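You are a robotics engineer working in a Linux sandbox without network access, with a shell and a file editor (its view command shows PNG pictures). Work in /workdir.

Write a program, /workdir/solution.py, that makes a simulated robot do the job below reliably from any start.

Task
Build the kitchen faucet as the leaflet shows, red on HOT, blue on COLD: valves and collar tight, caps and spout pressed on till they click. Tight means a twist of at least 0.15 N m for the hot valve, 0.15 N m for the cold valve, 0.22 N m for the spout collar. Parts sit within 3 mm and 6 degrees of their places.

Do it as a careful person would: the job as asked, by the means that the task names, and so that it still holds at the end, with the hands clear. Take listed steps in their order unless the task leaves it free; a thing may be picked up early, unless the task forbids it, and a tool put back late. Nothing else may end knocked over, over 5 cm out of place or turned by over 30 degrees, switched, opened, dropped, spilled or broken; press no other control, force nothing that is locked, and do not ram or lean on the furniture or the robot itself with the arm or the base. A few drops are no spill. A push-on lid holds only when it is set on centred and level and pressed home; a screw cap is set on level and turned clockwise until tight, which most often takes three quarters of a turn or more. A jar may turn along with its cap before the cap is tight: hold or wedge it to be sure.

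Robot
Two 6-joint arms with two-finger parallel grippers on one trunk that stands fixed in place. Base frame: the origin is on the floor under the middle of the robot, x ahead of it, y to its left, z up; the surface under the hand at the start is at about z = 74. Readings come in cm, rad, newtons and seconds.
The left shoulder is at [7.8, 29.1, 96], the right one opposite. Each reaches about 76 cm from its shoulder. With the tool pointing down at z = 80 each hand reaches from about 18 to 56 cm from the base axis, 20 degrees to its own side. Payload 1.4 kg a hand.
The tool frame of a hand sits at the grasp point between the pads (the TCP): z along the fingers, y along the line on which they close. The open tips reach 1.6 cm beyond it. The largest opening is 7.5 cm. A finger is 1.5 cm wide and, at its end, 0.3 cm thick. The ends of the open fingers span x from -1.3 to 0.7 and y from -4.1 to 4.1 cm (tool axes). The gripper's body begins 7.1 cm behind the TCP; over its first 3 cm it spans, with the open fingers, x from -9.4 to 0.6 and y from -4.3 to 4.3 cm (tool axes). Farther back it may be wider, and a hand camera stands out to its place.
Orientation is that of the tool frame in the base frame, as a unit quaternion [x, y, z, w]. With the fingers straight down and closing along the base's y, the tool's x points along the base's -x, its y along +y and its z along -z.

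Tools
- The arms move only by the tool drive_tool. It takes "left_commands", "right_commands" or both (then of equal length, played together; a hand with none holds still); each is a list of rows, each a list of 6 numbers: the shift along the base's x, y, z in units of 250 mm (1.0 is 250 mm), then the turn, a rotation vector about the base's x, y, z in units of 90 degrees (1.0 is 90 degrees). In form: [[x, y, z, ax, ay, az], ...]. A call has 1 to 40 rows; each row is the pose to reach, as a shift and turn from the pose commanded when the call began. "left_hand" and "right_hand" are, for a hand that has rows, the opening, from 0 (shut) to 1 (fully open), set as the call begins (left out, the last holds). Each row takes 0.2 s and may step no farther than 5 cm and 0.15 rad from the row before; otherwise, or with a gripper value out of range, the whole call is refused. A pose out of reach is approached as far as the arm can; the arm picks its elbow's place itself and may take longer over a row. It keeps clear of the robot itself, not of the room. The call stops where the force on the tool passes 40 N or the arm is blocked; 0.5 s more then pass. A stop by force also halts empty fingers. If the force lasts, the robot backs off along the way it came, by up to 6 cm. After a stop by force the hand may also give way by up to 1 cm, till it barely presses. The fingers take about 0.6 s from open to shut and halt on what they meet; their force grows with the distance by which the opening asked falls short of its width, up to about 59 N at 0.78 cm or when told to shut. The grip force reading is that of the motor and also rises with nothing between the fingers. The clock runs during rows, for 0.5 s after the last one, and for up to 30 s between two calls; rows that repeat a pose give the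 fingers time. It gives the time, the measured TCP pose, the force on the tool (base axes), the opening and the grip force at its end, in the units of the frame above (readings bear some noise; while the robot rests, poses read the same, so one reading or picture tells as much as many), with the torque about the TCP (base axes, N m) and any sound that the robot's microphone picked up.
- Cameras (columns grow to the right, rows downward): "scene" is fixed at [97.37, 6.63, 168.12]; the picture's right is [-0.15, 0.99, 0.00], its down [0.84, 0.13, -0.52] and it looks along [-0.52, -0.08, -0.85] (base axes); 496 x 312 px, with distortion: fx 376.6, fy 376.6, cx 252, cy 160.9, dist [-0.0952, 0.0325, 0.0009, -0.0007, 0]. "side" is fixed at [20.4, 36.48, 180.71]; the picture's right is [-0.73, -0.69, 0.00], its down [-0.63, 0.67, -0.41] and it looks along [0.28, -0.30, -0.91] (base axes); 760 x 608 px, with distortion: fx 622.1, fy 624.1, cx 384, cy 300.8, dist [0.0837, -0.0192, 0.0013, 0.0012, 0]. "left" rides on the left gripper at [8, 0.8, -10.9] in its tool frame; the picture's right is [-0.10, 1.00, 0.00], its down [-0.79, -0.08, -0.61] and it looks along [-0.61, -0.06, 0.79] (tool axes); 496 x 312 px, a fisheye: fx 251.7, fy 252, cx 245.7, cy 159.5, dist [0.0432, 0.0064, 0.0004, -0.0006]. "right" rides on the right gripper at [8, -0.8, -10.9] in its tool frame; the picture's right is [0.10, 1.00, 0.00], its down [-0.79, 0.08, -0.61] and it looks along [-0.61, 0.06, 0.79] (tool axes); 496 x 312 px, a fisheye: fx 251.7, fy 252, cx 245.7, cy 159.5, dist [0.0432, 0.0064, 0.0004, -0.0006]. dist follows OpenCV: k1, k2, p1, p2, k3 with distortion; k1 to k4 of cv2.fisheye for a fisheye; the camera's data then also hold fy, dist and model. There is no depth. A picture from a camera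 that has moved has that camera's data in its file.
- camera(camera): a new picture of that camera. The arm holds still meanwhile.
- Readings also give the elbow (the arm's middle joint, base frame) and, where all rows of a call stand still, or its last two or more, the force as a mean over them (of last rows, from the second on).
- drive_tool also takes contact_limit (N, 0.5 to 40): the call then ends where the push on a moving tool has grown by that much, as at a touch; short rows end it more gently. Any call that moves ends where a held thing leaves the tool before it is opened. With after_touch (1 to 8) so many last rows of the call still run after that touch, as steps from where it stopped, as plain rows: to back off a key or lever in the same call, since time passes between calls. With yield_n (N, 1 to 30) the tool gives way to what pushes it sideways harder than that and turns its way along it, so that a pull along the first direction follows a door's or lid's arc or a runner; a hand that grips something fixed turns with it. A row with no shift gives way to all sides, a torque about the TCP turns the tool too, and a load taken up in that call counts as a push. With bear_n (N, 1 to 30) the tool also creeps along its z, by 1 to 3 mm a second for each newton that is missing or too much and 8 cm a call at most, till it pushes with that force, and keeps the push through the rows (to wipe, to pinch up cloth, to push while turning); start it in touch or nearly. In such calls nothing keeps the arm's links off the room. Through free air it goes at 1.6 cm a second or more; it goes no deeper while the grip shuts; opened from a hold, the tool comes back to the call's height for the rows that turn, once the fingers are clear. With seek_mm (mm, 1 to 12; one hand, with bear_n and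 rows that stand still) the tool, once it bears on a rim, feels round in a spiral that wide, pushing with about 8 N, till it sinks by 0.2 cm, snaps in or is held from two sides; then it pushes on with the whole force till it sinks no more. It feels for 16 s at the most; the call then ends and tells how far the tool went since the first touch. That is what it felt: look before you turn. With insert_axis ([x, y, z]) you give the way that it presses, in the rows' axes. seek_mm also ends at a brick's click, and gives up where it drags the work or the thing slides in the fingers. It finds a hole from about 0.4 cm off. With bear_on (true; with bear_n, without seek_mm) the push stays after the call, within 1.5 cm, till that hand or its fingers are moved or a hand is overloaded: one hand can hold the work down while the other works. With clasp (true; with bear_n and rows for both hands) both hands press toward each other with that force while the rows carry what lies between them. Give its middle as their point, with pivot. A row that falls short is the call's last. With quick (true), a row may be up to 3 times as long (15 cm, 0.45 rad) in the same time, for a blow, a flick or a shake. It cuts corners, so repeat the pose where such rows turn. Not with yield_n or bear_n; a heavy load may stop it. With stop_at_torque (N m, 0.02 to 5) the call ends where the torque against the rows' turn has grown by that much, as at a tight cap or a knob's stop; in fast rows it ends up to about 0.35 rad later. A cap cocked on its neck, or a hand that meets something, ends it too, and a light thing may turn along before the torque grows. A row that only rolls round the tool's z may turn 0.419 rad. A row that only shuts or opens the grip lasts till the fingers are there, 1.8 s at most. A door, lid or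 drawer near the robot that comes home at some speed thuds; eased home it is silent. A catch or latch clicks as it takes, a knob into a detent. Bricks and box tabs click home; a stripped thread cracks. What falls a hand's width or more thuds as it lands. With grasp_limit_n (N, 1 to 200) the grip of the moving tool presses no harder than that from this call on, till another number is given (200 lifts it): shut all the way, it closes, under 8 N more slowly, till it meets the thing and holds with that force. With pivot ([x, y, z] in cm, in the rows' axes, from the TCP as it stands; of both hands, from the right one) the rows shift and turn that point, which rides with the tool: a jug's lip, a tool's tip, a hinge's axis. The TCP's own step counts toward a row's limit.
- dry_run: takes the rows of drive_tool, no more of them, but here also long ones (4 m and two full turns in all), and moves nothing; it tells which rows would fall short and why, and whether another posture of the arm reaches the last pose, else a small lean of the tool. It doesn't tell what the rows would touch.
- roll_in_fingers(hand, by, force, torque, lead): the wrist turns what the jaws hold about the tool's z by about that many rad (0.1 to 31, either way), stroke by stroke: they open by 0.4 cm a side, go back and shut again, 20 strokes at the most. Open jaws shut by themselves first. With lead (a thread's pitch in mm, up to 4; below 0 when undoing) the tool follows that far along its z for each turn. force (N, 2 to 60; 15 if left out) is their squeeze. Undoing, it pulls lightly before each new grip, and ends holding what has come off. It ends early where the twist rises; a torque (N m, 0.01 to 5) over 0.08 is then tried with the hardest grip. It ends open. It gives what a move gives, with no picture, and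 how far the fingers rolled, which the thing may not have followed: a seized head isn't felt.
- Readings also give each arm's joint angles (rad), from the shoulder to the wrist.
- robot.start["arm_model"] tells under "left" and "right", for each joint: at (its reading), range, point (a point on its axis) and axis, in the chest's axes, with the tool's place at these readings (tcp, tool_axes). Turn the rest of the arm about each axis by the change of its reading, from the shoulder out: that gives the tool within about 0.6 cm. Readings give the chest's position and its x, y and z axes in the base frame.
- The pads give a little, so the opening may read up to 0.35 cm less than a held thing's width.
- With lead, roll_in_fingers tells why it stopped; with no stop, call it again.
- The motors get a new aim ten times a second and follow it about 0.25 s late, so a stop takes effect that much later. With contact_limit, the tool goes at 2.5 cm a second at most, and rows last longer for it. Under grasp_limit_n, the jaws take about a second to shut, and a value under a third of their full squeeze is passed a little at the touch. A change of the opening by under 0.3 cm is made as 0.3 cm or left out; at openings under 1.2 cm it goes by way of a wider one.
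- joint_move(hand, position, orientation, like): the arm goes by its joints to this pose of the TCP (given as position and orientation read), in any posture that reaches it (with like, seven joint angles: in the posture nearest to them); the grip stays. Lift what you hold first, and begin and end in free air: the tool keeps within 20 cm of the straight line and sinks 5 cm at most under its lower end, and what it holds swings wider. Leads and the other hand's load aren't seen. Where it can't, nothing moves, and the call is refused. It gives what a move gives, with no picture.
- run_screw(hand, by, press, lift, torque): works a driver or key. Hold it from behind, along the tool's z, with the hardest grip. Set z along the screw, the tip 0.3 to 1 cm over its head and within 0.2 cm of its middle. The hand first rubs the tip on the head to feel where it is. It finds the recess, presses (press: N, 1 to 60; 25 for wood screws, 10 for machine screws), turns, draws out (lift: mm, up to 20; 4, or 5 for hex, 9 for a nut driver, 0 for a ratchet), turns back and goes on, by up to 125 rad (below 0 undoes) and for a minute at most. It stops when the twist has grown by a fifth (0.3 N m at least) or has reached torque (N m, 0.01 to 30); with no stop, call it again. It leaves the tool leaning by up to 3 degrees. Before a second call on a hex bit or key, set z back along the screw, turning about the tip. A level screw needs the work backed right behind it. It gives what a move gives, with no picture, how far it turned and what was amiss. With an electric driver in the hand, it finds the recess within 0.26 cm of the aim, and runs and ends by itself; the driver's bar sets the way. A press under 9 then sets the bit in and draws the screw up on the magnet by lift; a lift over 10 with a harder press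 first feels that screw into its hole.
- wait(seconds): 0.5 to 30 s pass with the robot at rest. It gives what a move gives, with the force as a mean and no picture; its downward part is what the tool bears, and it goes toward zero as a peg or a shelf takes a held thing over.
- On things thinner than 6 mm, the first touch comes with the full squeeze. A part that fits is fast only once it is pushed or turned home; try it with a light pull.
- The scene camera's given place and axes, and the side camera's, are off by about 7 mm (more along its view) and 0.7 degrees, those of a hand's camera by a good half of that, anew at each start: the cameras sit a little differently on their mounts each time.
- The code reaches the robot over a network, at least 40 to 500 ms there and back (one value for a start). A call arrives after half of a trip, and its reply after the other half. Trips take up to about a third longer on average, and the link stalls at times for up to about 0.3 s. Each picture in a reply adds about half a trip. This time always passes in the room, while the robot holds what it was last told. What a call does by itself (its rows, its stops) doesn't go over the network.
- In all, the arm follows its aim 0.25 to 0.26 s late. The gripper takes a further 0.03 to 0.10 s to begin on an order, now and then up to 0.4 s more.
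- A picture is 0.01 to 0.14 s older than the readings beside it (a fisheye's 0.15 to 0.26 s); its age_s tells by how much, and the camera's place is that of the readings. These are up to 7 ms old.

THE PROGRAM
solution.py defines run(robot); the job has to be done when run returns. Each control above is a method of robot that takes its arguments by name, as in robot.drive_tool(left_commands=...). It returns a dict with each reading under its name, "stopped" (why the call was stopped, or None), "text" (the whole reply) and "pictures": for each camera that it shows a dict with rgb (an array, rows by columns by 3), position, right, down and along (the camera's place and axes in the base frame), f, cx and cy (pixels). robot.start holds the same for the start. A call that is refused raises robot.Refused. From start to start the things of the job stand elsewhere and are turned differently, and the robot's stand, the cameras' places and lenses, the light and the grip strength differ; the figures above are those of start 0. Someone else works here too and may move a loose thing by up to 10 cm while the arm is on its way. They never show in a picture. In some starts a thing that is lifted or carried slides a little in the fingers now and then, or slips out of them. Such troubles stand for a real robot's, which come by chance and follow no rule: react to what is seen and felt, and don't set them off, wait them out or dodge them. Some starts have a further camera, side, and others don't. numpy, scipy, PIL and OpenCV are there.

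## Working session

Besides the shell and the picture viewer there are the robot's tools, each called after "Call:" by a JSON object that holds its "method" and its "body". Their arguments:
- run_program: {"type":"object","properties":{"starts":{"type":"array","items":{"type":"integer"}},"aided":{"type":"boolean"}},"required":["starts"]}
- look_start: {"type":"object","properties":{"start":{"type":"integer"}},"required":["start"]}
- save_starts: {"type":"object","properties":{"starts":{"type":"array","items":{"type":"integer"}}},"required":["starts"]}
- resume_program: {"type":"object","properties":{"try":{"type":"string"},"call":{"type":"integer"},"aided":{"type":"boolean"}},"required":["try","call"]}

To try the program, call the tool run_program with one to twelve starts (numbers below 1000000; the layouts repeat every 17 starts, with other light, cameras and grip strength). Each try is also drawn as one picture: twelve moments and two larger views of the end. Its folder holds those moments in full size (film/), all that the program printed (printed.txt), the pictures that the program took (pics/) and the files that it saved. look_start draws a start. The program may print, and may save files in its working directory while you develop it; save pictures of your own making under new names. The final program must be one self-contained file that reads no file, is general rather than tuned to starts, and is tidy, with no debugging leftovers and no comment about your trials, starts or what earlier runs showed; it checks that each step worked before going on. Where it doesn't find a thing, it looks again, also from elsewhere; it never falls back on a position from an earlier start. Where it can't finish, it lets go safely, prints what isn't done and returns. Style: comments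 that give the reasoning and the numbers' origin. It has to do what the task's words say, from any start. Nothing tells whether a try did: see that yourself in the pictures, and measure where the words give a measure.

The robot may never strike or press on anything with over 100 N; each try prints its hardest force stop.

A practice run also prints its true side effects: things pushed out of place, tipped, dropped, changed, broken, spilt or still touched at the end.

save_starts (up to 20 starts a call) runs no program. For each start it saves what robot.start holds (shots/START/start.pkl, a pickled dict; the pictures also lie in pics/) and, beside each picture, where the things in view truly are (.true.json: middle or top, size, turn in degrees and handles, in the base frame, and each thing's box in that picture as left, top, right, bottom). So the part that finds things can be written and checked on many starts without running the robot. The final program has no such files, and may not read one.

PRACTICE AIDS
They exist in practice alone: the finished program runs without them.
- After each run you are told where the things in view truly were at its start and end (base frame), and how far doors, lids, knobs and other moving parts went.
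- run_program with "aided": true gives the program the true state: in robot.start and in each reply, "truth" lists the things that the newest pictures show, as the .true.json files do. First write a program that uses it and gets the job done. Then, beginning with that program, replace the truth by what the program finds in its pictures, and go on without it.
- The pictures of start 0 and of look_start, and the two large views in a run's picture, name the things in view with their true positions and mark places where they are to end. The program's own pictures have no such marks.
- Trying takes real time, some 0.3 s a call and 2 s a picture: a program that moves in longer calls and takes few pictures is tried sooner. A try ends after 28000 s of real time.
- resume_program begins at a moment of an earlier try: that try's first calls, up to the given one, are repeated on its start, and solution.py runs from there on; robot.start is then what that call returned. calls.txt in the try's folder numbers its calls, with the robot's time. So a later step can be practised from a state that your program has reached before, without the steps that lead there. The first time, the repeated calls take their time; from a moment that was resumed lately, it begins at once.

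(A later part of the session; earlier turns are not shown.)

```bash
cd /workdir && cat src/60_scene.py
```

```text
# ------------------------------------------------------------------ the scene

# The faucet is screwed to the table, so the table's edges, the walls at its left and back and
# the counter at its right, with the groceries on that, are measured from it.
TABLE_TOP = block(shift(7.0), 34.5, 48.5, 70.0, TABLE)
SURROUNDINGS = [block(shift(y=69.5), 80, 20, 0, 200), block(shift(63.0), 20, 80, 0, 200),
                block(shift(y=-69.5), 80, 20, 0, 92), block(shift(y=-77.0), 80, 20, 0, 112)]
FAUCET_STEPS = [block(np.eye(4), 5, 15, TABLE, BLOCK_TOP), DECK]
FAUCET_PIPES = [drum(pipe.pose, pipe.corners[1, 0], DECK_TOP, pipe.corners[:, 1].max()) for pipe in PIPES]
FAUCET_BRACKETS = block(np.eye(4), 1.3, 17.6, TABLE, 75.0)
BOARD_TOP = 75.0
SOCKET = shift(6.4, -3.0)
SPOUT_BOARD = [block(np.eye(4), 10, 7.5, TABLE, BOARD_TOP), drum(SOCKET, 1.5, BOARD_TOP, 77.2),
               block(shift(-5.8, 4.3), 2.3, 1.5, BOARD_TOP, 75.6)]
VALVE_BOARD = [block(np.eye(4), 4, 7, TABLE, BOARD_TOP)] + [drum(shift(y=y), 0.3, BOARD_TOP, 76.4) for y in (-3.5, 3.5)]
# The leaflet is an A3 sheet that leans back from its lower edge.
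LEAFLET_LEAN = math.radians(27)
LEAFLET = Solid(shift(z=TABLE) @ spin(Y, LEAFLET_LEAN) @ shift(4.0, 0, 14.85), (4.0, 21.0, 14.85))
UNDER_LEAFLET = [block(shift(15.0), 15, 21, 0, 1), block(shift(18.0), 12, 23, 0, 1)]      # with its struts
LEAFLET_PATTERN = np.concatenate(
    [patch(0, 20.5, TABLE + up, TOP, -0.25, at=(up * math.tan(LEAFLET_LEAN) + 0.3, 0)) for up in (0.5, 2.0, 4.0, 8.0)]
    + [patch(0.75, 20.5, TABLE, TOP, 0.7, at=(-1.25, 0))]
    + [patch(0.5, 0.75, TABLE + 0.5, TOP, 0.15, at=(0.5, y)) for y in (-22.25, 22.25)])
HALF_TURN = np.radians(np.arange(-90, 90, 3))


def over(solids, places, margin=0.0):
    """Which places (x, y) lie over or under one of the solids, or within margin of that."""
    points = np.concatenate([places[..., :2], 0 * places[..., :1]], -1)
    result = np.zeros(places.shape[:-1], bool)
    for solid in solids:
        result |= Solid(solid.pose, (*solid.half[:2], 1000), solid.is_round).gap(points) < margin
    return result


def board_pattern(board):
    half_x, half_y = board[0].half[:2]
    return np.r_[patch(half_x - 0.25, half_y - 0.25, BOARD_TOP, WOOD, 1.0),
                 patch(half_x + 1.5, half_y + 1.5, BOARD_TOP, WOOD, -0.8, hole=(half_x + 0.4, half_y + 0.4))]


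def facing_side(picture, pose, radius, heights):
    """Pixels of the side that a round thing at this pose turns to the camera, a row for each height."""
    facing = heading(carry(inverse(pose), place_of(picture.pose))) + np.linspace(-0.9, 0.9, 21)
    side = np.stack(np.broadcast_arrays(radius * np.cos(facing), radius * np.sin(facing), np.c_[heights]), -1)
    return picture.project(carry(pose, side))


def band_colour(valve):
    """How red (above 0) or blue (below 0) the pictures of its fits show a valve's band."""
    shares = [sample(fit.picture.materials, facing_side(fit.picture, fit.pose, 0.97, [2.85, 3.05, 3.25])).reshape(-1, PALE + 1)
              for fit in valve.fits]
    better_half = np.sort(shares, 1)[:, 32:].mean((0, 1))
    return better_half[RED] - better_half[BLUE]


def true_to_colour(part):
    """How far, from 0 to 1, the pictures of its fits bear out a part's colour where its edges can't
    tell: the valves differ only by their bands, and a brass seat has the outline of a chrome shroud."""
    kind = part.shape
    if part.fits and kind in (HOT_VALVE, COLD_VALVE):
        return ramp(band_colour(part) * (1 if kind is HOT_VALVE else -1), -0.05, 0.08)
    if part.fits and kind in PARTS and kind not in COLOURS:
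        shares = [sample(fit.picture.materials, fit.picture.project(carry(fit.pose, kind.points)))[:, BRASS] for fit in part.fits]
        return 1 - ramp(np.mean(shares), 0.15, 0.3)
    return 1.0


def evidence(part):
    """What speaks for a fitted part against the same part end over end: the edges that were
    found, less half of those that are usual. A collar also has to be rough at its knurled foot,
    and is less likely to have landed on its head."""
    total = sum(fit.count * (fit.support - part.shape.usual / 2) for fit in part.fits)
    for fit in part.fits if part.shape is COLLAR else []:
        light = np.log(sample(fit.picture.smooth, facing_side(fit.picture, fit.pose, 1.65, np.arange(0.3, 4.55, 0.1))).mean(-1) + 20)
        rough = np.abs(light[2:] - light[:-2]) + 0.005
        total += 12 * (math.log(rough[:16].mean() / rough[-16:].mean()) - (part.pose[2, 2] < -0.8))
    return total


class Scene:
    """Where the faucet, the boards, the leaflet and the parts are."""

    def __init__(self, faucet_pose):
        self.faucet, self.hot_is_left = Thing(FAUCET, faucet_pose), True
        self.spout_board = self.valve_board = self.leaflet = None
        self.loose, self.built = [], []
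        self.lost = []       # parts that have gone from where they were last known to be
        self.phantoms = []   # parts that a closer look didn't bear out

    def find_hot_side(self, pictures):
        """A band round its middle marks each seat: red the HOT one, blue the COLD. It shows in slanting views."""
        redness = {1: [], -1: []}
        for picture, side in itertools.product(pictures, redness):
            seat = self.faucet.pose @ shift(y=side * SEAT_Y, z=BAND_HEIGHT)
            pixels = facing_side(picture, seat, 1.6, [-0.15, 0.0, 0.15])
            if unit(place_of(picture.pose) - place_of(seat))[2] < 0.92 and sample(picture.free, pixels).min() > 0.5:
                red, _, blue = np.log(sample(picture.smooth, pixels) + 4).mean((0, 1))
                redness[side].append(red - blue)
        if not all(redness.values()):
            raise Setback("the HOT and COLD marks weren't seen")
        self.hot_is_left = np.median(redness[1]) > np.median(redness[-1])

    def front(self):
        """The faucet's frame, turned so that HOT is toward y and the spout toward -x."""
        return self.faucet.pose @ spin(Z, 0.0 if self.hot_is_left else math.pi)

    def whole(self):
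        """The faucet with the parts that are built in."""
        parts = [Thing(part.shape, inverse(self.faucet.pose) @ part.pose) for part in self.built]
        return Thing(Shape(FAUCET.pieces + parts, FAUCET.middle, FAUCET.size), self.faucet.pose)

    def missing(self):
        """The kinds of the parts that are neither built in nor known to be somewhere."""
        return list((Counter(PARTS) - Counter(part.shape for part in self.loose + self.built)).elements())

    def doubt(self, part, faulty=False):
        """Give up a loose part that a closer look doesn't bear out, or whose place is faulty; it has been moved, or was never there."""
        self.loose.remove(part)
        self.lost.append(part)
        # A poor find, or one on the faucet's chrome, mustn't be taken for the part again and again.
        if faulty or 0 < part.rating < 0.8 or np.any(self.ground(carry(part.pose, part.shape.body)) > TABLE):
            self.phantoms.append(part)

    def rested(self, part):
        """The part tilted into its nearest rest, unless it leans on something."""
        axis = part.pose[:3, 2]
        lean = min((math.acos(rest[2, 2]) - math.acos(np.clip(axis[2], -1, 1)) for rest in part.shape.rests), key=abs)
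        if abs(lean) < 0.15 and part.shape is not SPOUT and np.ptp(self.ground(carry(part.pose, part.shape.body))) == 0:
            part.pose = frame(part.middle, lean * unit(np.cross(UP, axis))) @ shift(*-part.middle) @ part.pose
        return part

    def on_faucet(self, solids):
        return placed(self.faucet.pose, solids)

    def fixtures(self):
        return (self.on_faucet(FAUCET_STEPS + FAUCET_PIPES + [FAUCET_BRACKETS] + SURROUNDINGS) + placed(self.leaflet, [LEAFLET])
                + placed(self.spout_board, SPOUT_BOARD) + placed(self.valve_board, VALVE_BOARD))

    def hiding(self):
        """The larger things that a part may be hidden behind."""
        return (self.on_faucet(FAUCET_STEPS + FAUCET_PIPES) + placed(self.leaflet, [LEAFLET])
                + placed(self.spout_board, SPOUT_BOARD[1:2]) + [SHELF] + self.built)

    def trust(self, eye, points):
        """Hidden points tell nothing; those seen against anything but the table or a board, little."""
        ground = eye + (points - eye) * ((eye[2] - TABLE) / (eye[2] - points[:, 2:]))
        calm = over(self.on_faucet([TABLE_TOP]), ground, -0.5) & ~hidden(eye, ground, self.hiding())
        trust = np.ones(len(points))
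        trust[~calm] = 0.15 * ~hidden(eye, points[~calm], self.hiding())
        return trust

    def ground(self, places, margin=0.0):
        """The height of what a part would rest on at these places, or within margin of them."""
        height = np.full(places.shape[:-1], TABLE)
        for solid in (placed(self.spout_board, SPOUT_BOARD[:1]) + placed(self.valve_board, VALVE_BOARD[:1])
                      + self.on_faucet(FAUCET_STEPS)):
            height[over([solid], places, margin)] = solid.pose[2, 3] + solid.half[2]
        return height

    def to_edge(self, places):
        """How far places are from the table's front edge, the only one that a part can fall over."""
        return carry(inverse(self.faucet.pose), places)[..., 0] + TABLE_TOP.half[0] - TABLE_TOP.pose[0, 3]

    def hazard(self, places):
        """What speaks against carrying a part along these places. A part that falls bounces and
        rolls off by about half its fall, which can take it over the edge or into a nook."""
        stray = 2.0 + 0.45 * np.maximum(places[1:, 2] - TABLE, 0)
        steps = np.linalg.norm(np.diff(places, axis=0), axis=1) + 0.5
        return np.average(np.exp(-self.to_edge(places[1:]) / stray) + 0.02 * stray, weights=steps) + 0.001 * steps.sum()

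    def table_span(self):
        return carry(self.faucet.pose, [(-29, -50, 0), (32, 50, 0)])[:, :2]

    def find_boards(self, pictures, least):
        """Find the boards anew where their patterns score at least that; in full view they score about 0.85.
        Returns the overview of the table, and which of its places the leaflet may be at."""
        steps = self.on_faucet(FAUCET_STEPS)
        view = Overview(pictures, *self.table_span(), trust=lambda eye, points: ~hidden(eye, points, steps))
        free = over(self.on_faucet([TABLE_TOP]), view.grid, -3) & ~over(steps, view.grid, 3)
        self.spout_board = view.best(board_pattern(SPOUT_BOARD), HALF_TURN, free, least, self.spout_board)
        free &= ~over(placed(self.spout_board, SPOUT_BOARD), view.grid, 3)
        self.valve_board = view.best(board_pattern(VALVE_BOARD), HALF_TURN, free, least, self.valve_board)
        return view, free & over(self.on_faucet([block(shift(26.0), 20, 50, 0, 1)]), view.grid)

    def find_fixtures(self, pictures):
        view, free = self.find_boards(pictures, 0.5)
        self.leaflet = view.best(LEAFLET_PATTERN, HALF_TURN / 2, free, 0.6, self.leaflet)

    def guesses(self, pictures, kinds, span, most):
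        """Parts at rest in the places whose colours suit each kind best."""
        view = Overview(pictures, *span, ground=self.ground, trust=self.trust)
        table = self.on_faucet([TABLE_TOP])
        anywhere = over(table, view.grid, 0.5) & ~over(self.on_faucet(FAUCET_PIPES), view.grid, 0.5)
        anywhere &= np.min([np.linalg.norm(view.grid - arm_base(side)[:2], axis=-1) for side in SIDES.values()], axis=0) < 72
        # The faucet's metal and the table's edges suit many a pattern.
        anywhere = anywhere * np.where(over(self.on_faucet([DECK, FAUCET_BRACKETS]), view.grid, 1.0) | ~over(table, view.grid, -1.0), 0.5, 1.0)
        guesses = []
        for kind in dict.fromkeys(kinds):
            # The leaflet's edge looks like chrome, but no part's middle comes that close to it.
            odds = anywhere * ~over(placed(self.leaflet, UNDER_LEAFLET), view.grid, 0.4 * np.ptp(kind.body[:, 1]))
            for rest, pattern in kind.patterns:
                yaws = kind.yaws(rest)
                scores = np.array([view.match(pattern, yaw) for yaw in yaws]) * odds
                best = scores.max(0)
                peaks = np.argwhere((best == ndimage.maximum_filter(best, 17)) & (best > 0.08))
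                for i, j in sorted(peaks.tolist(), key=lambda peak: -best[tuple(peak)])[:most]:
                    place = shift(*view.grid[i, j], view.ground[i, j]) @ spin(Z, yaws[scores[:, i, j].argmax()])
                    guesses.append(Thing(kind, place @ rest))
        if SPOUT in kinds and self.spout_board is not None:     # its chrome hardly shows, but its socket is known
            guesses += [Thing(SPOUT, self.spout_board @ spin(Z, yaw) @ raised(SOCKET, BOARD_TOP)) for yaw in (0, math.pi)]
        return guesses

    def strays(self, pictures, kinds):
        """Coloured parts that lie on the faucet or lean against it in any way. Seen from all round,
        only the room that they fill has their colours in every picture. Random poses are strewn
        over that room, and shaken till they fill it best."""
        whole, dice, strays = self.whole(), np.random.default_rng(0), []
        rim = carry(spin(Z, np.arange(12) * math.pi / 6), [(1.0, 0, 1.0), (1.0, 0, -3.0)]).reshape(-1, 3)      # with the mirror image
        known = [carry(pipe.pose, rim * (pipe.half + 0.15)) for pipe in self.on_faucet(FAUCET_PIPES)]
        known += [carry(part.pose, part.shape.points) for part in self.built + self.loose]
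        low, high = carry(self.faucet.pose, [(-12, -22, TABLE), (12, 22, TABLE + 13)])
        view = Overview([picture.without(known) for picture in pictures], low[:2], high[:2], doubt=0.7, trust=lambda eye, points: (
            ~hidden(eye, points, [whole]) * (np.linalg.norm(points - eye, axis=1) / 30) ** 3))      # near or far, all count alike
        room = np.stack(np.meshgrid(*map(np.arange, low, high, [CELL] * 3), indexing="ij"), -1)
        shares, filled = np.stack([view.layer(height) for height in room[0, 0, :, 2]], 2), whole.contains(room)

        def cells(poses, points):
            return tuple(np.clip(np.round((carry(poses, points) - low) / CELL).astype(int), 0, np.array(filled.shape) - 1).T)

        for kind in [kind for kind in dict.fromkeys(kinds) if kind in COLOURS]:
            hull = shares[..., COLOURS[kind]].sum(-1) ** 4 * ~filled + 1e-9
            worth = hull - 2 * filled
            inner = dice.choice(kind.points, 120) - kind.middle
            outer = inner + 0.9 * unit(dice.normal(size=inner.shape))
            outer = outer[np.linalg.norm(outer[:, None] + kind.middle - kind.points, axis=-1).min(1) > 0.6]
            poses = frame(dice.choice(room.reshape(-1, 3), 8000, p=hull.ravel() / hull.sum()), dice.normal(0, 2, (8000, 3)))
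            scores = np.full(len(poses), -np.inf)
            for count, step in zip(np.geomspace(len(poses), 500, 50).astype(int), np.geomspace(0.6, 0.15, 50)):
                kept = np.argsort(-scores)[:count]
                tried = poses[kept] @ frame(dice.normal(0, step / 1.5, (count, 3)), dice.normal(0, step / kind.size, (count, 3)))
                new = worth[cells(tried, inner)].mean(0) - 0.7 * hull[cells(tried, outer)].mean(0)
                poses, scores = np.where((new > scores[kept])[:, None, None], tried, poses[kept]), np.maximum(new, scores[kept])
            ends = carry(poses, [(0, 0, -kind.size), (0, 0, kind.size)])
            for _ in range(16):      # the edges will tell which of the best is right
                if scores.max() > 0.04:
                    stray = Thing(kind, poses[scores.argmax()] @ shift(*-kind.middle))
                    strays.append(stray.located(pictures, spread_of(0.4, 0.2), self.hiding()))
                    scores[np.linalg.norm(ends - ends[scores.argmax()], axis=-1).max(1) < 0.5 * kind.size] = 0
        return strays

    def examined(self, guess, pictures):
        """The guess as the three pictures that show it best make it out, with a rating of about
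        1 if it is right and under 0.6 if it is wrong."""
        kind, hiding = guess.shape, self.hiding()
        points = carry(guess.pose, kind.body[::len(kind.body) // 40])
        shares = [(sample(p.free, p.project(points)) * ~hidden(place_of(p.pose), points, hiding)).mean() for p in pictures]
        worth = np.square(shares) / [distance(place_of(p.pose), guess.middle) for p in pictures]
        pictures = [pictures[k] for k in np.argsort(worth)[::-1][:3] if worth[k] > 0.4 * max(worth)]
        shifts, turns = (0.6, 0.6, 0.15), (0.03, 0.03, 0.15)
        ends = [end.located(pictures, spread_of(shifts, turns), hiding) for end in [guess, guess.flipped()][:1 + kind.reversible]
                if pictures and end.fit(pictures[0], shifts, turns, hiding).support > 0.45 * kind.usual]
        if not ends:
            return guess
        part = max(ends, key=evidence)
        if self.ground(points, 1.0).max() > TABLE and part.support > 0.3 * kind.usual:      # it may lean on something
            leaning = part.located(pictures, spread_of(0.4, 0.2), hiding)
            body = carry(leaning.pose, kind.points)
            sunk = (self.ground(body) - body[:, 2]).max()
            if sunk > 0.15:      # pictures from one side say little about its distance
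                leaning = Thing(kind, raised(leaning.pose, sunk)).located(pictures, spread_of((0.6, 0.6, 0.1), 0.1), hiding)
            part = leaning if leaning.support > (0.95 if sunk > 0.3 else 1.05) * part.support else part
        part.rating = part.support / kind.usual * min(2.5 * max(shares), 1.0)      # a few edges are easily matched
        part.rating *= true_to_colour(part)
        part.rating *= 0.8 ** sum(other.shape is kind and distance(other.middle, part.middle) < 2.5 for other in self.phantoms)
        return self.rested(part)

    def find_parts(self, pictures, span, least=0.55, strays=()):
        """Add the best rated parts of the missing kinds to the loose ones, no two in one place."""
        parts = [self.examined(guess, pictures) for guess in self.guesses(pictures, self.missing(), span, 6) + list(strays)]
        for part in sorted(parts, key=lambda part: -part.rating):
            if part.rating > least and part.shape in self.missing() and not any(overlap(part, other) for other in self.built):
                rivals = [other for other in self.loose if overlap(part, other)]
                if all(other.shape is not part.shape and other.rating < part.rating for other in rivals):
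                    self.loose = [other for other in self.loose if other not in rivals] + [part]
        self.lost = [part for part in self.lost if part.shape in self.missing()]


def overlap(one, two):
    """Whether two parts would fill the same room."""
    return any(b.contains(carry(a.pose, a.shape.body[::7])).mean() > 0.08 for a, b in ((one, two), (two, one))) \
        or distance(one.middle, two.middle) < 1.2
```

```bash
cd /workdir && cat src/85_job.py && cat src/75_hands.py
```

```text
# ------------------------------------------------------------------ the job

class Defeat(Exception):
    """The job can't be finished."""


class Job(Fitter):
    """Builds the faucet step by step, and takes a step up anew where it goes wrong."""

    def __init__(self, robot):
        super().__init__(robot)
        self.left = list(STEPS)      # the steps that aren't done yet
        self.current = None          # the one that was last taken up
        self.parts = {}              # for each step, the part that is built in

    def next_move(self, part, step, for_later=False):
        """The move that brings this loose part nearer to its place."""
        return self.planner(part).plan(part.pose, self.goal(step, step.release), self.approach_height(step) - step.release, for_later)

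    def candidates(self, step):
        """The loose parts for this step, the one farthest to its side first."""
        parts = [part for part in self.scene.loose if part.shape is step.kind]
        return sorted(parts, key=lambda part: -step.side * carry(inverse(self.scene.front()), part.middle)[1])

    def find(self, step):
        """A loose part for this step; if none is known, it is looked for, ever more closely."""
        for away in (30.0, 24.0, 20.0):
            if not self.candidates(step) and step.kind in COLOURS:
                self.search_faucet()
            if not self.candidates(step):
                self.search([], away=away)
        if not self.candidates(step):
            raise Defeat(f"no {step.kind.name} was found")
        return self.candidates(step)[0]

    def size_up(self, part, step, for_later):
        """The part as it shows from close by, its next move, and the pictures that the moving arm took of it."""
        arm = self.next_move(part, step, for_later).arm or self.nearest_arm(part.middle)
        for _ in range(2):       # an arm finds its way best by its own camera
            part, pictures = self.inspect(part, arm)
            move = self.next_move(part, step, for_later)
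            if move.arm in (arm, None):
                break
            arm = move.arm
        return part, move, [picture for picture in pictures if picture.arm is move.arm]

    def fetch(self, step, for_later=False):
        """Pick up a part for this step; returns the move that it is taken for."""
        part, move, pictures = self.size_up(self.find(step), step, for_later)
        for _ in range(3):
            if move.risk < 7 or not self.shove(part, move.risk - 3):
                break
            part, move, pictures = self.size_up(part, step, for_later)
        if move.cost > 30:
            self.scene.doubt(part, faulty=True)
            raise Setback(f"the {step.kind.name} is out of reach")
        self.park(self.other(move.arm))
        self.take(move, part, pictures)
        return move

    def bring_forward(self, step):
        """Move this step's part now if it will be hard to get at once the faucet has grown beside it."""
        scene, earlier = self.scene, STEPS[:STEPS.index(step)]
        parts = self.candidates(step)
        if not parts or not over(scene.on_faucet([block(shift(8.0), 20, 25, 0, 1)]), parts[0].middle[None])[0]:
            return
        self.scene = copy.copy(scene)
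        self.scene.built = [Thing(each.kind, self.goal(each, each.seated)) for each in earlier]
        self.scene.loose = [part for part in scene.loose if part.shape in [each.kind for each in STEPS[len(earlier):]]]
        later = self.next_move(parts[0], step).cost
        self.scene = scene
        if later > 3 and self.next_move(parts[0], step, for_later=True).cost < later - 0.5:
            move = self.fetch(step, for_later=True)
            self.keep_at(self.set_down, move.arm, move.put, move.rest)

    def keep_at(self, action, arm, *arguments):
        """Do something with the held part. While that stays in the hand, a further try risks
        less than laying it aside, above all with the spout, which would fall over."""
        for left in reversed(range(4 if arm.held.shape is SPOUT else 2)):
            try:
                return action(arm, *arguments)
            except Setback:
                if not left or arm.held is None or arm.slipped or arm.width < EMPTY:
                    raise
                self.daring += 1.5

    def put_in(self, step):
        # A part that has fallen from the hand and isn't found nearby may have fallen onto its place.
        again, self.current = self.current is step, step
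        self.scene.loose = [part for part in self.scene.loose if not (again and self.hangs_on_post(step, part))]
        if again and step.kind in self.scene.missing() and self.confirm(self.nearest_arm(place_of(self.goal(step, 0))), step):
            return
        for _ in range(4):
            move = self.fetch(step)
            if move.rest is None:
                break
            self.keep_at(self.set_down, move.arm, move.put, move.rest)
        else:
            raise Setback(f"the {step.name} couldn't be brought into a good grip")
        arm, opening, clicks = move.arm, move.grip.opening, self.rig.clicks
        self.keep_at(self.insert, arm, step, move.put)
        if step.kind is SEAL:
            self.slip_on(arm)
            opening = 2.0       # the inner fingertip opens across the post's top
        part = arm.holding()
        self.scene.lost.append(part)      # until it is seen again
        self.let_go(arm, opening, HANDLING[step.kind].clear_way(inverse(arm.held.pose)))
        if not self.confirm(arm, step, part.pose, self.rig.clicks > clicks):
            raise Setback(f"the {step.name} doesn't sit well")

    def confirm(self, arm, step, pose=None, clicked=False):
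        """Whether this step's part is built in. If it is seen at its place but isn't, it counts as loose."""
        seen, sits = self.check(arm, step, pose)
        for _ in range(5):
            if not sits and seen.rating > 0.45 and self.hangs_on_post(step, seen):
                seen, sits = self.check(self.ease_down(step, seen), step, seen.pose)
        goal = self.goal(step, step.rests_at)
        # Only its click tells that a pressed part is home, and that is believed unless the part shows elsewhere.
        built = clicked and (seen.rating < 0.6 or distance(place_of(seen.pose), place_of(goal)) < 0.8) if step.push else sits
        if built:
            self.parts[step] = Thing(step.kind, turned_like(goal, seen.pose, 0.0))
            self.scene.built.append(self.parts[step])
        elif seen.rating > 0.6:
            self.scene.loose.append(Thing(step.kind, seen.pose))
        self.scene.lost = [part for part in self.scene.lost if part.shape in self.scene.missing()]
        return built

    def do(self, step):
        if step not in self.parts:
            self.put_in(step)
        if step.twist:
            self.screw(step, self.parts[step])
        if step.kind is SPOUT:
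            self.square_up(step, self.parts[step])
        self.left.remove(step)

    def heed_pops(self):
        """A pop tells that a pressed part has been knocked loose, so the one nearest to the hand is put on anew."""
        while self.rig.pops:
            place, pressed = self.rig.pops.pop(), [step for step in self.parts if step.push]
            if pressed:
                step = min(pressed, key=lambda step: distance(place[:2], self.parts[step].middle[:2]))
                self.scene.built.remove(self.parts[step])
                self.scene.loose.append(self.parts.pop(step))
                self.left.insert(0, step)

    def recover(self):
        """Empty the hands, and look round the places where parts were lost."""
        for arm in self.arms:
            if arm.held is not None:
                if arm.slipped or arm.width < EMPTY:
                    self.scene.lost.append(arm.holding())
                    arm.held, arm.slipped = None, False
                    arm.nudge(3.0 * UP, step=1.0)
                else:
                    self.lay_aside(arm)
        while self.scene.lost:
            part = self.scene.lost[0]
            self.search([], near=part.middle, reach=10.0 + part.shape.size)
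            self.scene.lost = [other for other in self.scene.lost if other is not part]

    def persist(self, action, *arguments, tries=7):
        for k in range(tries):
            self.daring = 1.5 * max(k - 1, 0)
            try:
                if k:
                    self.recover()
                return action(*arguments)
            except Setback as setback:
                print(f"Setback: {setback}")
        raise Defeat("it went wrong too often")

    def build(self):
        for step in STEPS:
            self.persist(self.bring_forward, step)
        while self.left:
            self.persist(self.do, self.left[0])
            self.heed_pops()

    def stand_down(self):
        """Put away what is held, and take the hands clear."""
        for arm in sorted(self.arms, key=lambda arm: arm.held is None):
            with contextlib.suppress(Setback):
                if arm.held is not None:
                    self.lay_aside(arm)
        for arm in self.arms[::-1] + self.arms:      # one may be in the other's way
            with contextlib.suppress(Setback):
                self.park(arm)


def run(robot):
    job = Job(robot)
    try:
        job.persist(job.survey, tries=2)
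        job.build()
    except Defeat as defeat:
        print(f"Giving up: {defeat}")
    job.stand_down()
    print("Not done: " + ", ".join(step.name for step in job.left) if job.left else "The faucet is built.")


# ------------------------------------------------------------------ taking and putting

class Hands(Crew):
    """Takes parts, sets them down and feels for what they meet."""

    def __init__(self, robot):
        super().__init__(robot)
        self.shunned = []        # tool poses at which a part couldn't be taken or moved

    def planner(self, part):
        """A planner for this part, which knows of everything else as an obstacle."""
        rest = copy.copy(self)
        rest.scene = copy.copy(self.scene)
        rest.scene.loose, rest.scene.built = ([other for other in parts if other is not part] for parts in (self.scene.loose, self.scene.built))
        return Planner(part.shape, rest.scene, rest.things(), {arm: rest.solids(arm, other_parked=True) for arm in self.arms}, self.shunned)

    def approach(self, arm, goal):
        """Move gently to the goal; tells whether the hand got there without meeting anything."""
        for _ in range(5):       # friction can feign a touch, so go on while there is headway
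            before = place_of(arm.pose)
            arrived = arm.drive(goal, step=1.0, contact_limit=8) and arm.catch_up(goal, contact_limit=8)
            if arrived or distance(before, place_of(arm.pose)) < 0.15:
                break
        if distance(place_of(arm.pose), place_of(goal)) < 0.8 and arm.settle(goal, 0.1):
            return True
        self.relax(arm)
        return False

    def sink(self, arm, depth, push, steer=lambda: np.zeros(3), done=lambda: False):
        """Lower the hand in steps of 2 mm by depth, or till it stalls and pushes with that force.
        Tells whether it got that deep freely. steer() gives the sideways error to take out on the way."""
        heights, free = [arm.pose[2, 3]], []
        for _ in range(int(depth / 0.2 + push) + 8):
            left = depth - (heights[0] - heights[-1])
            stalled = len(heights) > 2 and heights[-3] - heights[-1] < 0.2
            force = arm.reading("force")[2] - min(np.median(free or [8.0]), 8.0)
            if left < 0.05 or done() or force > (push if stalled else push + 12):
                return left < 0.05 and force < push / 2
            self.insist(arm.nudge(0.6 * steer() - np.clip(left, 0.12, 0.2) * UP, rest=1))
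            heights.append(arm.pose[2, 3])
            # While the hand keeps up with its steps, the force that is read is only the joints' friction.
            if len(free) < 2 or heights[-2] - heights[-1] > 0.12 and len(free) < 4:
                free.append(arm.reading("force")[2])
        return False

    def press(self, arm, push):
        """Push down till something clicks, with about that force at most. The soft arm would
        swerve and tilt under the load and jam the part, so that is taken out at each step."""
        start, clicks = arm.pose, self.rig.clicks
        for _ in range(45):
            way, about = place_of(start) - place_of(arm.pose), rotvec_between(arm.pose, start)
            if self.rig.clicks > clicks or arm.reading("force")[2] > push or way[2] > 1.2:
                break
            self.insist(arm.nudge(0.7 * beyond(way * [1, 1, 0], 0.08) - 0.15 * UP, 0.7 * beyond(about, 0.007), rest=1))

    def relax(self, arm):
        """Take the push off: the soft joints would spring as the fingers open."""
        self.insist(arm.drive(arm.pose))

    def take(self, move, part, pictures):
        """Pick the loose part up. The pictures are close ones of the same arm."""
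        arm, grip, kind = move.arm, move.grip, part.shape
        back = HANDLING[kind].clear_way(inverse(part.pose) @ move.pick)
        self.shunned.append(move.pick)      # unless it turns out well
        self.go(arm, backed(move.pick, back), opening=grip.opening)

        # A last look shows whether it is still there, and from where it counts most.
        last = self.look(arm)
        seen = self.scene.rested(part.located(pictures[-2:] + [last], spread_of(0.25, (0.02, 0.02, 0.06)), self.scene.hiding()))
        if any(fit.picture is last and fit.count > 25 and fit.support < 0.4 * kind.usual for fit in seen.fits):
            raise Setback(f"the {kind.name} doesn't show where it should")
        tool = seen.pose @ inverse(part.pose) @ move.pick
        flat = np.ptp(carry(seen.pose, kind.body)[:, 2]) < 0.9
        if not self.approach(arm, raised(tool, 0.4 * flat)):
            self.withdraw(arm, back)
            raise Setback(f"the fingers met something on their way to the {kind.name}")
        if flat:     # a flat thing is only caught with the fingertips right on the ground
            self.sink(arm, 1.2, 2.5, steer=lambda: (place_of(tool) - place_of(arm.pose)) * [1, 1, 0])
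            self.relax(arm)
        arm.hold_still(6, opening=0.0)
        if not grip.holds(arm.width):
            self.let_go(arm, grip.opening, back)
            raise Setback(f"the fingers didn't catch the {kind.name}")
        self.shunned.pop()
        self.scene.loose.remove(part)
        pose = inverse(arm.pose) @ seen.pose
        if kind.period:      # of its like turns, the one that has the grip's place at the pads
            pose = min(pose @ spin(Z, np.arange(0, 6.2, kind.period)), key=lambda pose: distance(carry(pose, place_of(grip.place)), PAD))
        elif abs(pose[1, 2]) < 0.7:      # a round part is taken to lie with its y along the hand's
            pose = pose @ spin(Z, heading(pose[1]) - math.pi / 2)
        arm.held, arm.grip = Thing(kind, centred(pose, grip)), grip
        pops = len(self.rig.pops)
        self.insist(arm.nudge(lift_off(arm.pose) + 1.0 * (kind is SPOUT) * UP, step=1.0))
        del self.rig.pops[pops:]      # it may have come off a place where it was half clipped on

    def shove(self, part, most):
        """Push a loose part out of a tight place, if there is a way that risks no more than that."""
        risk, arm, start, way = self.planner(part).shove(part)
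        if risk > min(most, 25):
            return False
        self.shunned.append(start)
        self.park(self.other(arm))
        self.go(arm, backed(start, 5.0), opening=0.0)
        if self.approach(arm, start):
            self.approach(arm, frame(way + 0.6 * unit(way)) @ start)      # the first 6 mm only close the gap
            part.pose = frame(beyond((place_of(arm.pose) - place_of(start)) * [1, 1, 0], 0.6)) @ part.pose
            self.insist(arm.drive(frame(-0.6 * unit(way)) @ arm.pose))
        self.withdraw(arm, 5.0)
        return True

    def withdraw(self, arm, way):
        """Draw the fingers back along their length, and a little upward."""
        self.insist(arm.drive(raised(backed(arm.pose, way), 0.6), step=1.5))

    def let_go(self, arm, opening, way):
        self.relax(arm)
        arm.hold_still(2, opening=opening)
        arm.held = None
        if arm.width < opening - 0.6:      # they have run into something, and would wedge against it
            arm.hold_still(1, opening=max(arm.width - 0.3, 0.0))
        self.withdraw(arm, way)

    def set_down(self, arm, put, rest=None):
        """Leave the held part on the table, with the tool at about this pose, to be taken anew.

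        Unless it is known in which rest it will end, it is looked for afterwards."""
        kind = arm.held.shape
        lowest = carry(put @ arm.held.pose, kind.body)[:, 2].min() - 0.05
        above = raised(put, TABLE + 0.9 - lowest)
        self.go(arm, raised(above, 2.5))
        self.approach(arm, above)
        self.sink(arm, 2.0, 3.0)
        part, way = arm.holding(), HANDLING[kind].clear_way(inverse(arm.held.pose))
        if rest is not None:
            part.pose = turned_like(shift(*(part.middle - carry(rest, kind.middle))[:2]) @ rest, part.pose, 0.0)
        self.relax(arm)
        (self.scene.lost if rest is None else self.scene.loose).append(part)
        self.let_go(arm, arm.grip.opening, way)

    def lay_aside(self, arm):
        """Set the held part down on a free spot; it is tipped only as far as the hand needs to reach the table."""
        spots, puts, costs = free_spots(self.scene, self.things()), [], []
        for tip in (0.0, -0.35, 0.35, -0.7, 0.7):
            tool = arm.pose @ spin(Y, tip)
            part = Thing(arm.held.shape, tool @ arm.held.pose)
            lowest = min(carry(part.pose, part.shape.body)[:, 2].min(), lowest_tip(arm.side, arm.grip.opening, tool) - 0.2)
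            for spot, yaw in itertools.product(spots, np.radians(np.arange(-180, 180, 20))):
                puts.append(shift(*spot) @ spin(Z, yaw) @ shift(*-part.middle[:2], -lowest) @ tool)
                costs.append(6 * abs(tip))
        puts = np.array(puts)
        self.park(self.other(arm))
        costs += strain(arm, np.array([puts, raised(puts, 3.5), backed(puts, 5.0)]), FULL_OPENING, self.solids(arm)).sum(0)
        costs += 0.03 * np.linalg.norm(place_of(puts) - place_of(arm.pose), axis=1) + 0.2 * angle_between(puts, arm.pose)
        self.set_down(arm, puts[costs.argmin()])


def centred(pose, grip):
    """A part's pose in the tool frame once the shutting fingers have centred it and, if it lay askew, squared it."""
    pad = carry(pose, place_of(grip.place))
    axis = pose[:3, 2] if abs(pose[1, 2]) < 0.7 else pose[:3, 2] * np.sign(pose[1, 2])
    square = unit(axis * ([1, 0, 1] if abs(pose[1, 2]) < 0.7 else [0, 1, 0]))
    return frame(pad * [1, 0, 1], np.cross(axis, square)) @ shift(*-pad) @ pose
```

```bash
cd /workdir && cat dev/par.sh && cat mk.sh && (time sh dev/par.sh p4 17) 2>&1 | tail -30
```

```text
(OMP_NUM_THREADS=1 python3 - "range(0,${2:-12},2)" < dev/$1.py > /tmp/a.txt 2>&1 &  OMP_NUM_THREADS=1 python3 - "range(1,${2:-12},2)" < dev/$1.py > /tmp/b.txt 2>&1; wait); cat /tmp/a.txt /tmp/b.txt
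#!/bin/bash
# mk.sh exp : experiment build from all src modules, the dev harness and a dev file
cd /workdir; cat src/*.py dev/h.py dev/$1.py > solution.py; python3 -m py_compile solution.py
0: hot valve [5.6, 2.4] | hot handle [6.5, 0.9] | 
2: hot valve [7.2, 2.1, 0.0] | collar [3.4, 1.8, 0.0] | 
4: 
6: cold valve [5.0, 0.2] | 
8: <RISK hot handle 7.8> hot handle [10.9, 0.7] | 
10: cold valve [4.1, 0.3] | 
12: cold valve [5.9, 0.5] | 
14: cold valve [4.2, 1.9, 0.0] | 
16: 
1: 
3: cold valve [7.0, 2.6, 0.0] | 
5: [fwd cold cap 1.7 risk 0.1] 
7: cold valve [4.3, 2.0] | 
9: hot valve [4.0, 1.8, 0.1] | hot handle [4.6, 0.7] | 
11: cold valve [6.1, 0.2] | 
13: hot valve [5.2, 2.0] | cold valve [4.7, 1.7, 0.1] | 
15: cold valve [4.3, 0.0] | 

real	1m57.653s
user	3m41.708s
sys	0m0.364s
```

```bash
cd /workdir && cat src/*.py > solution.py && python3 -m py_compile solution.py && cp solution.py sol_039_clean.py && cp -r src src_old14
```

```text
(no output)
```

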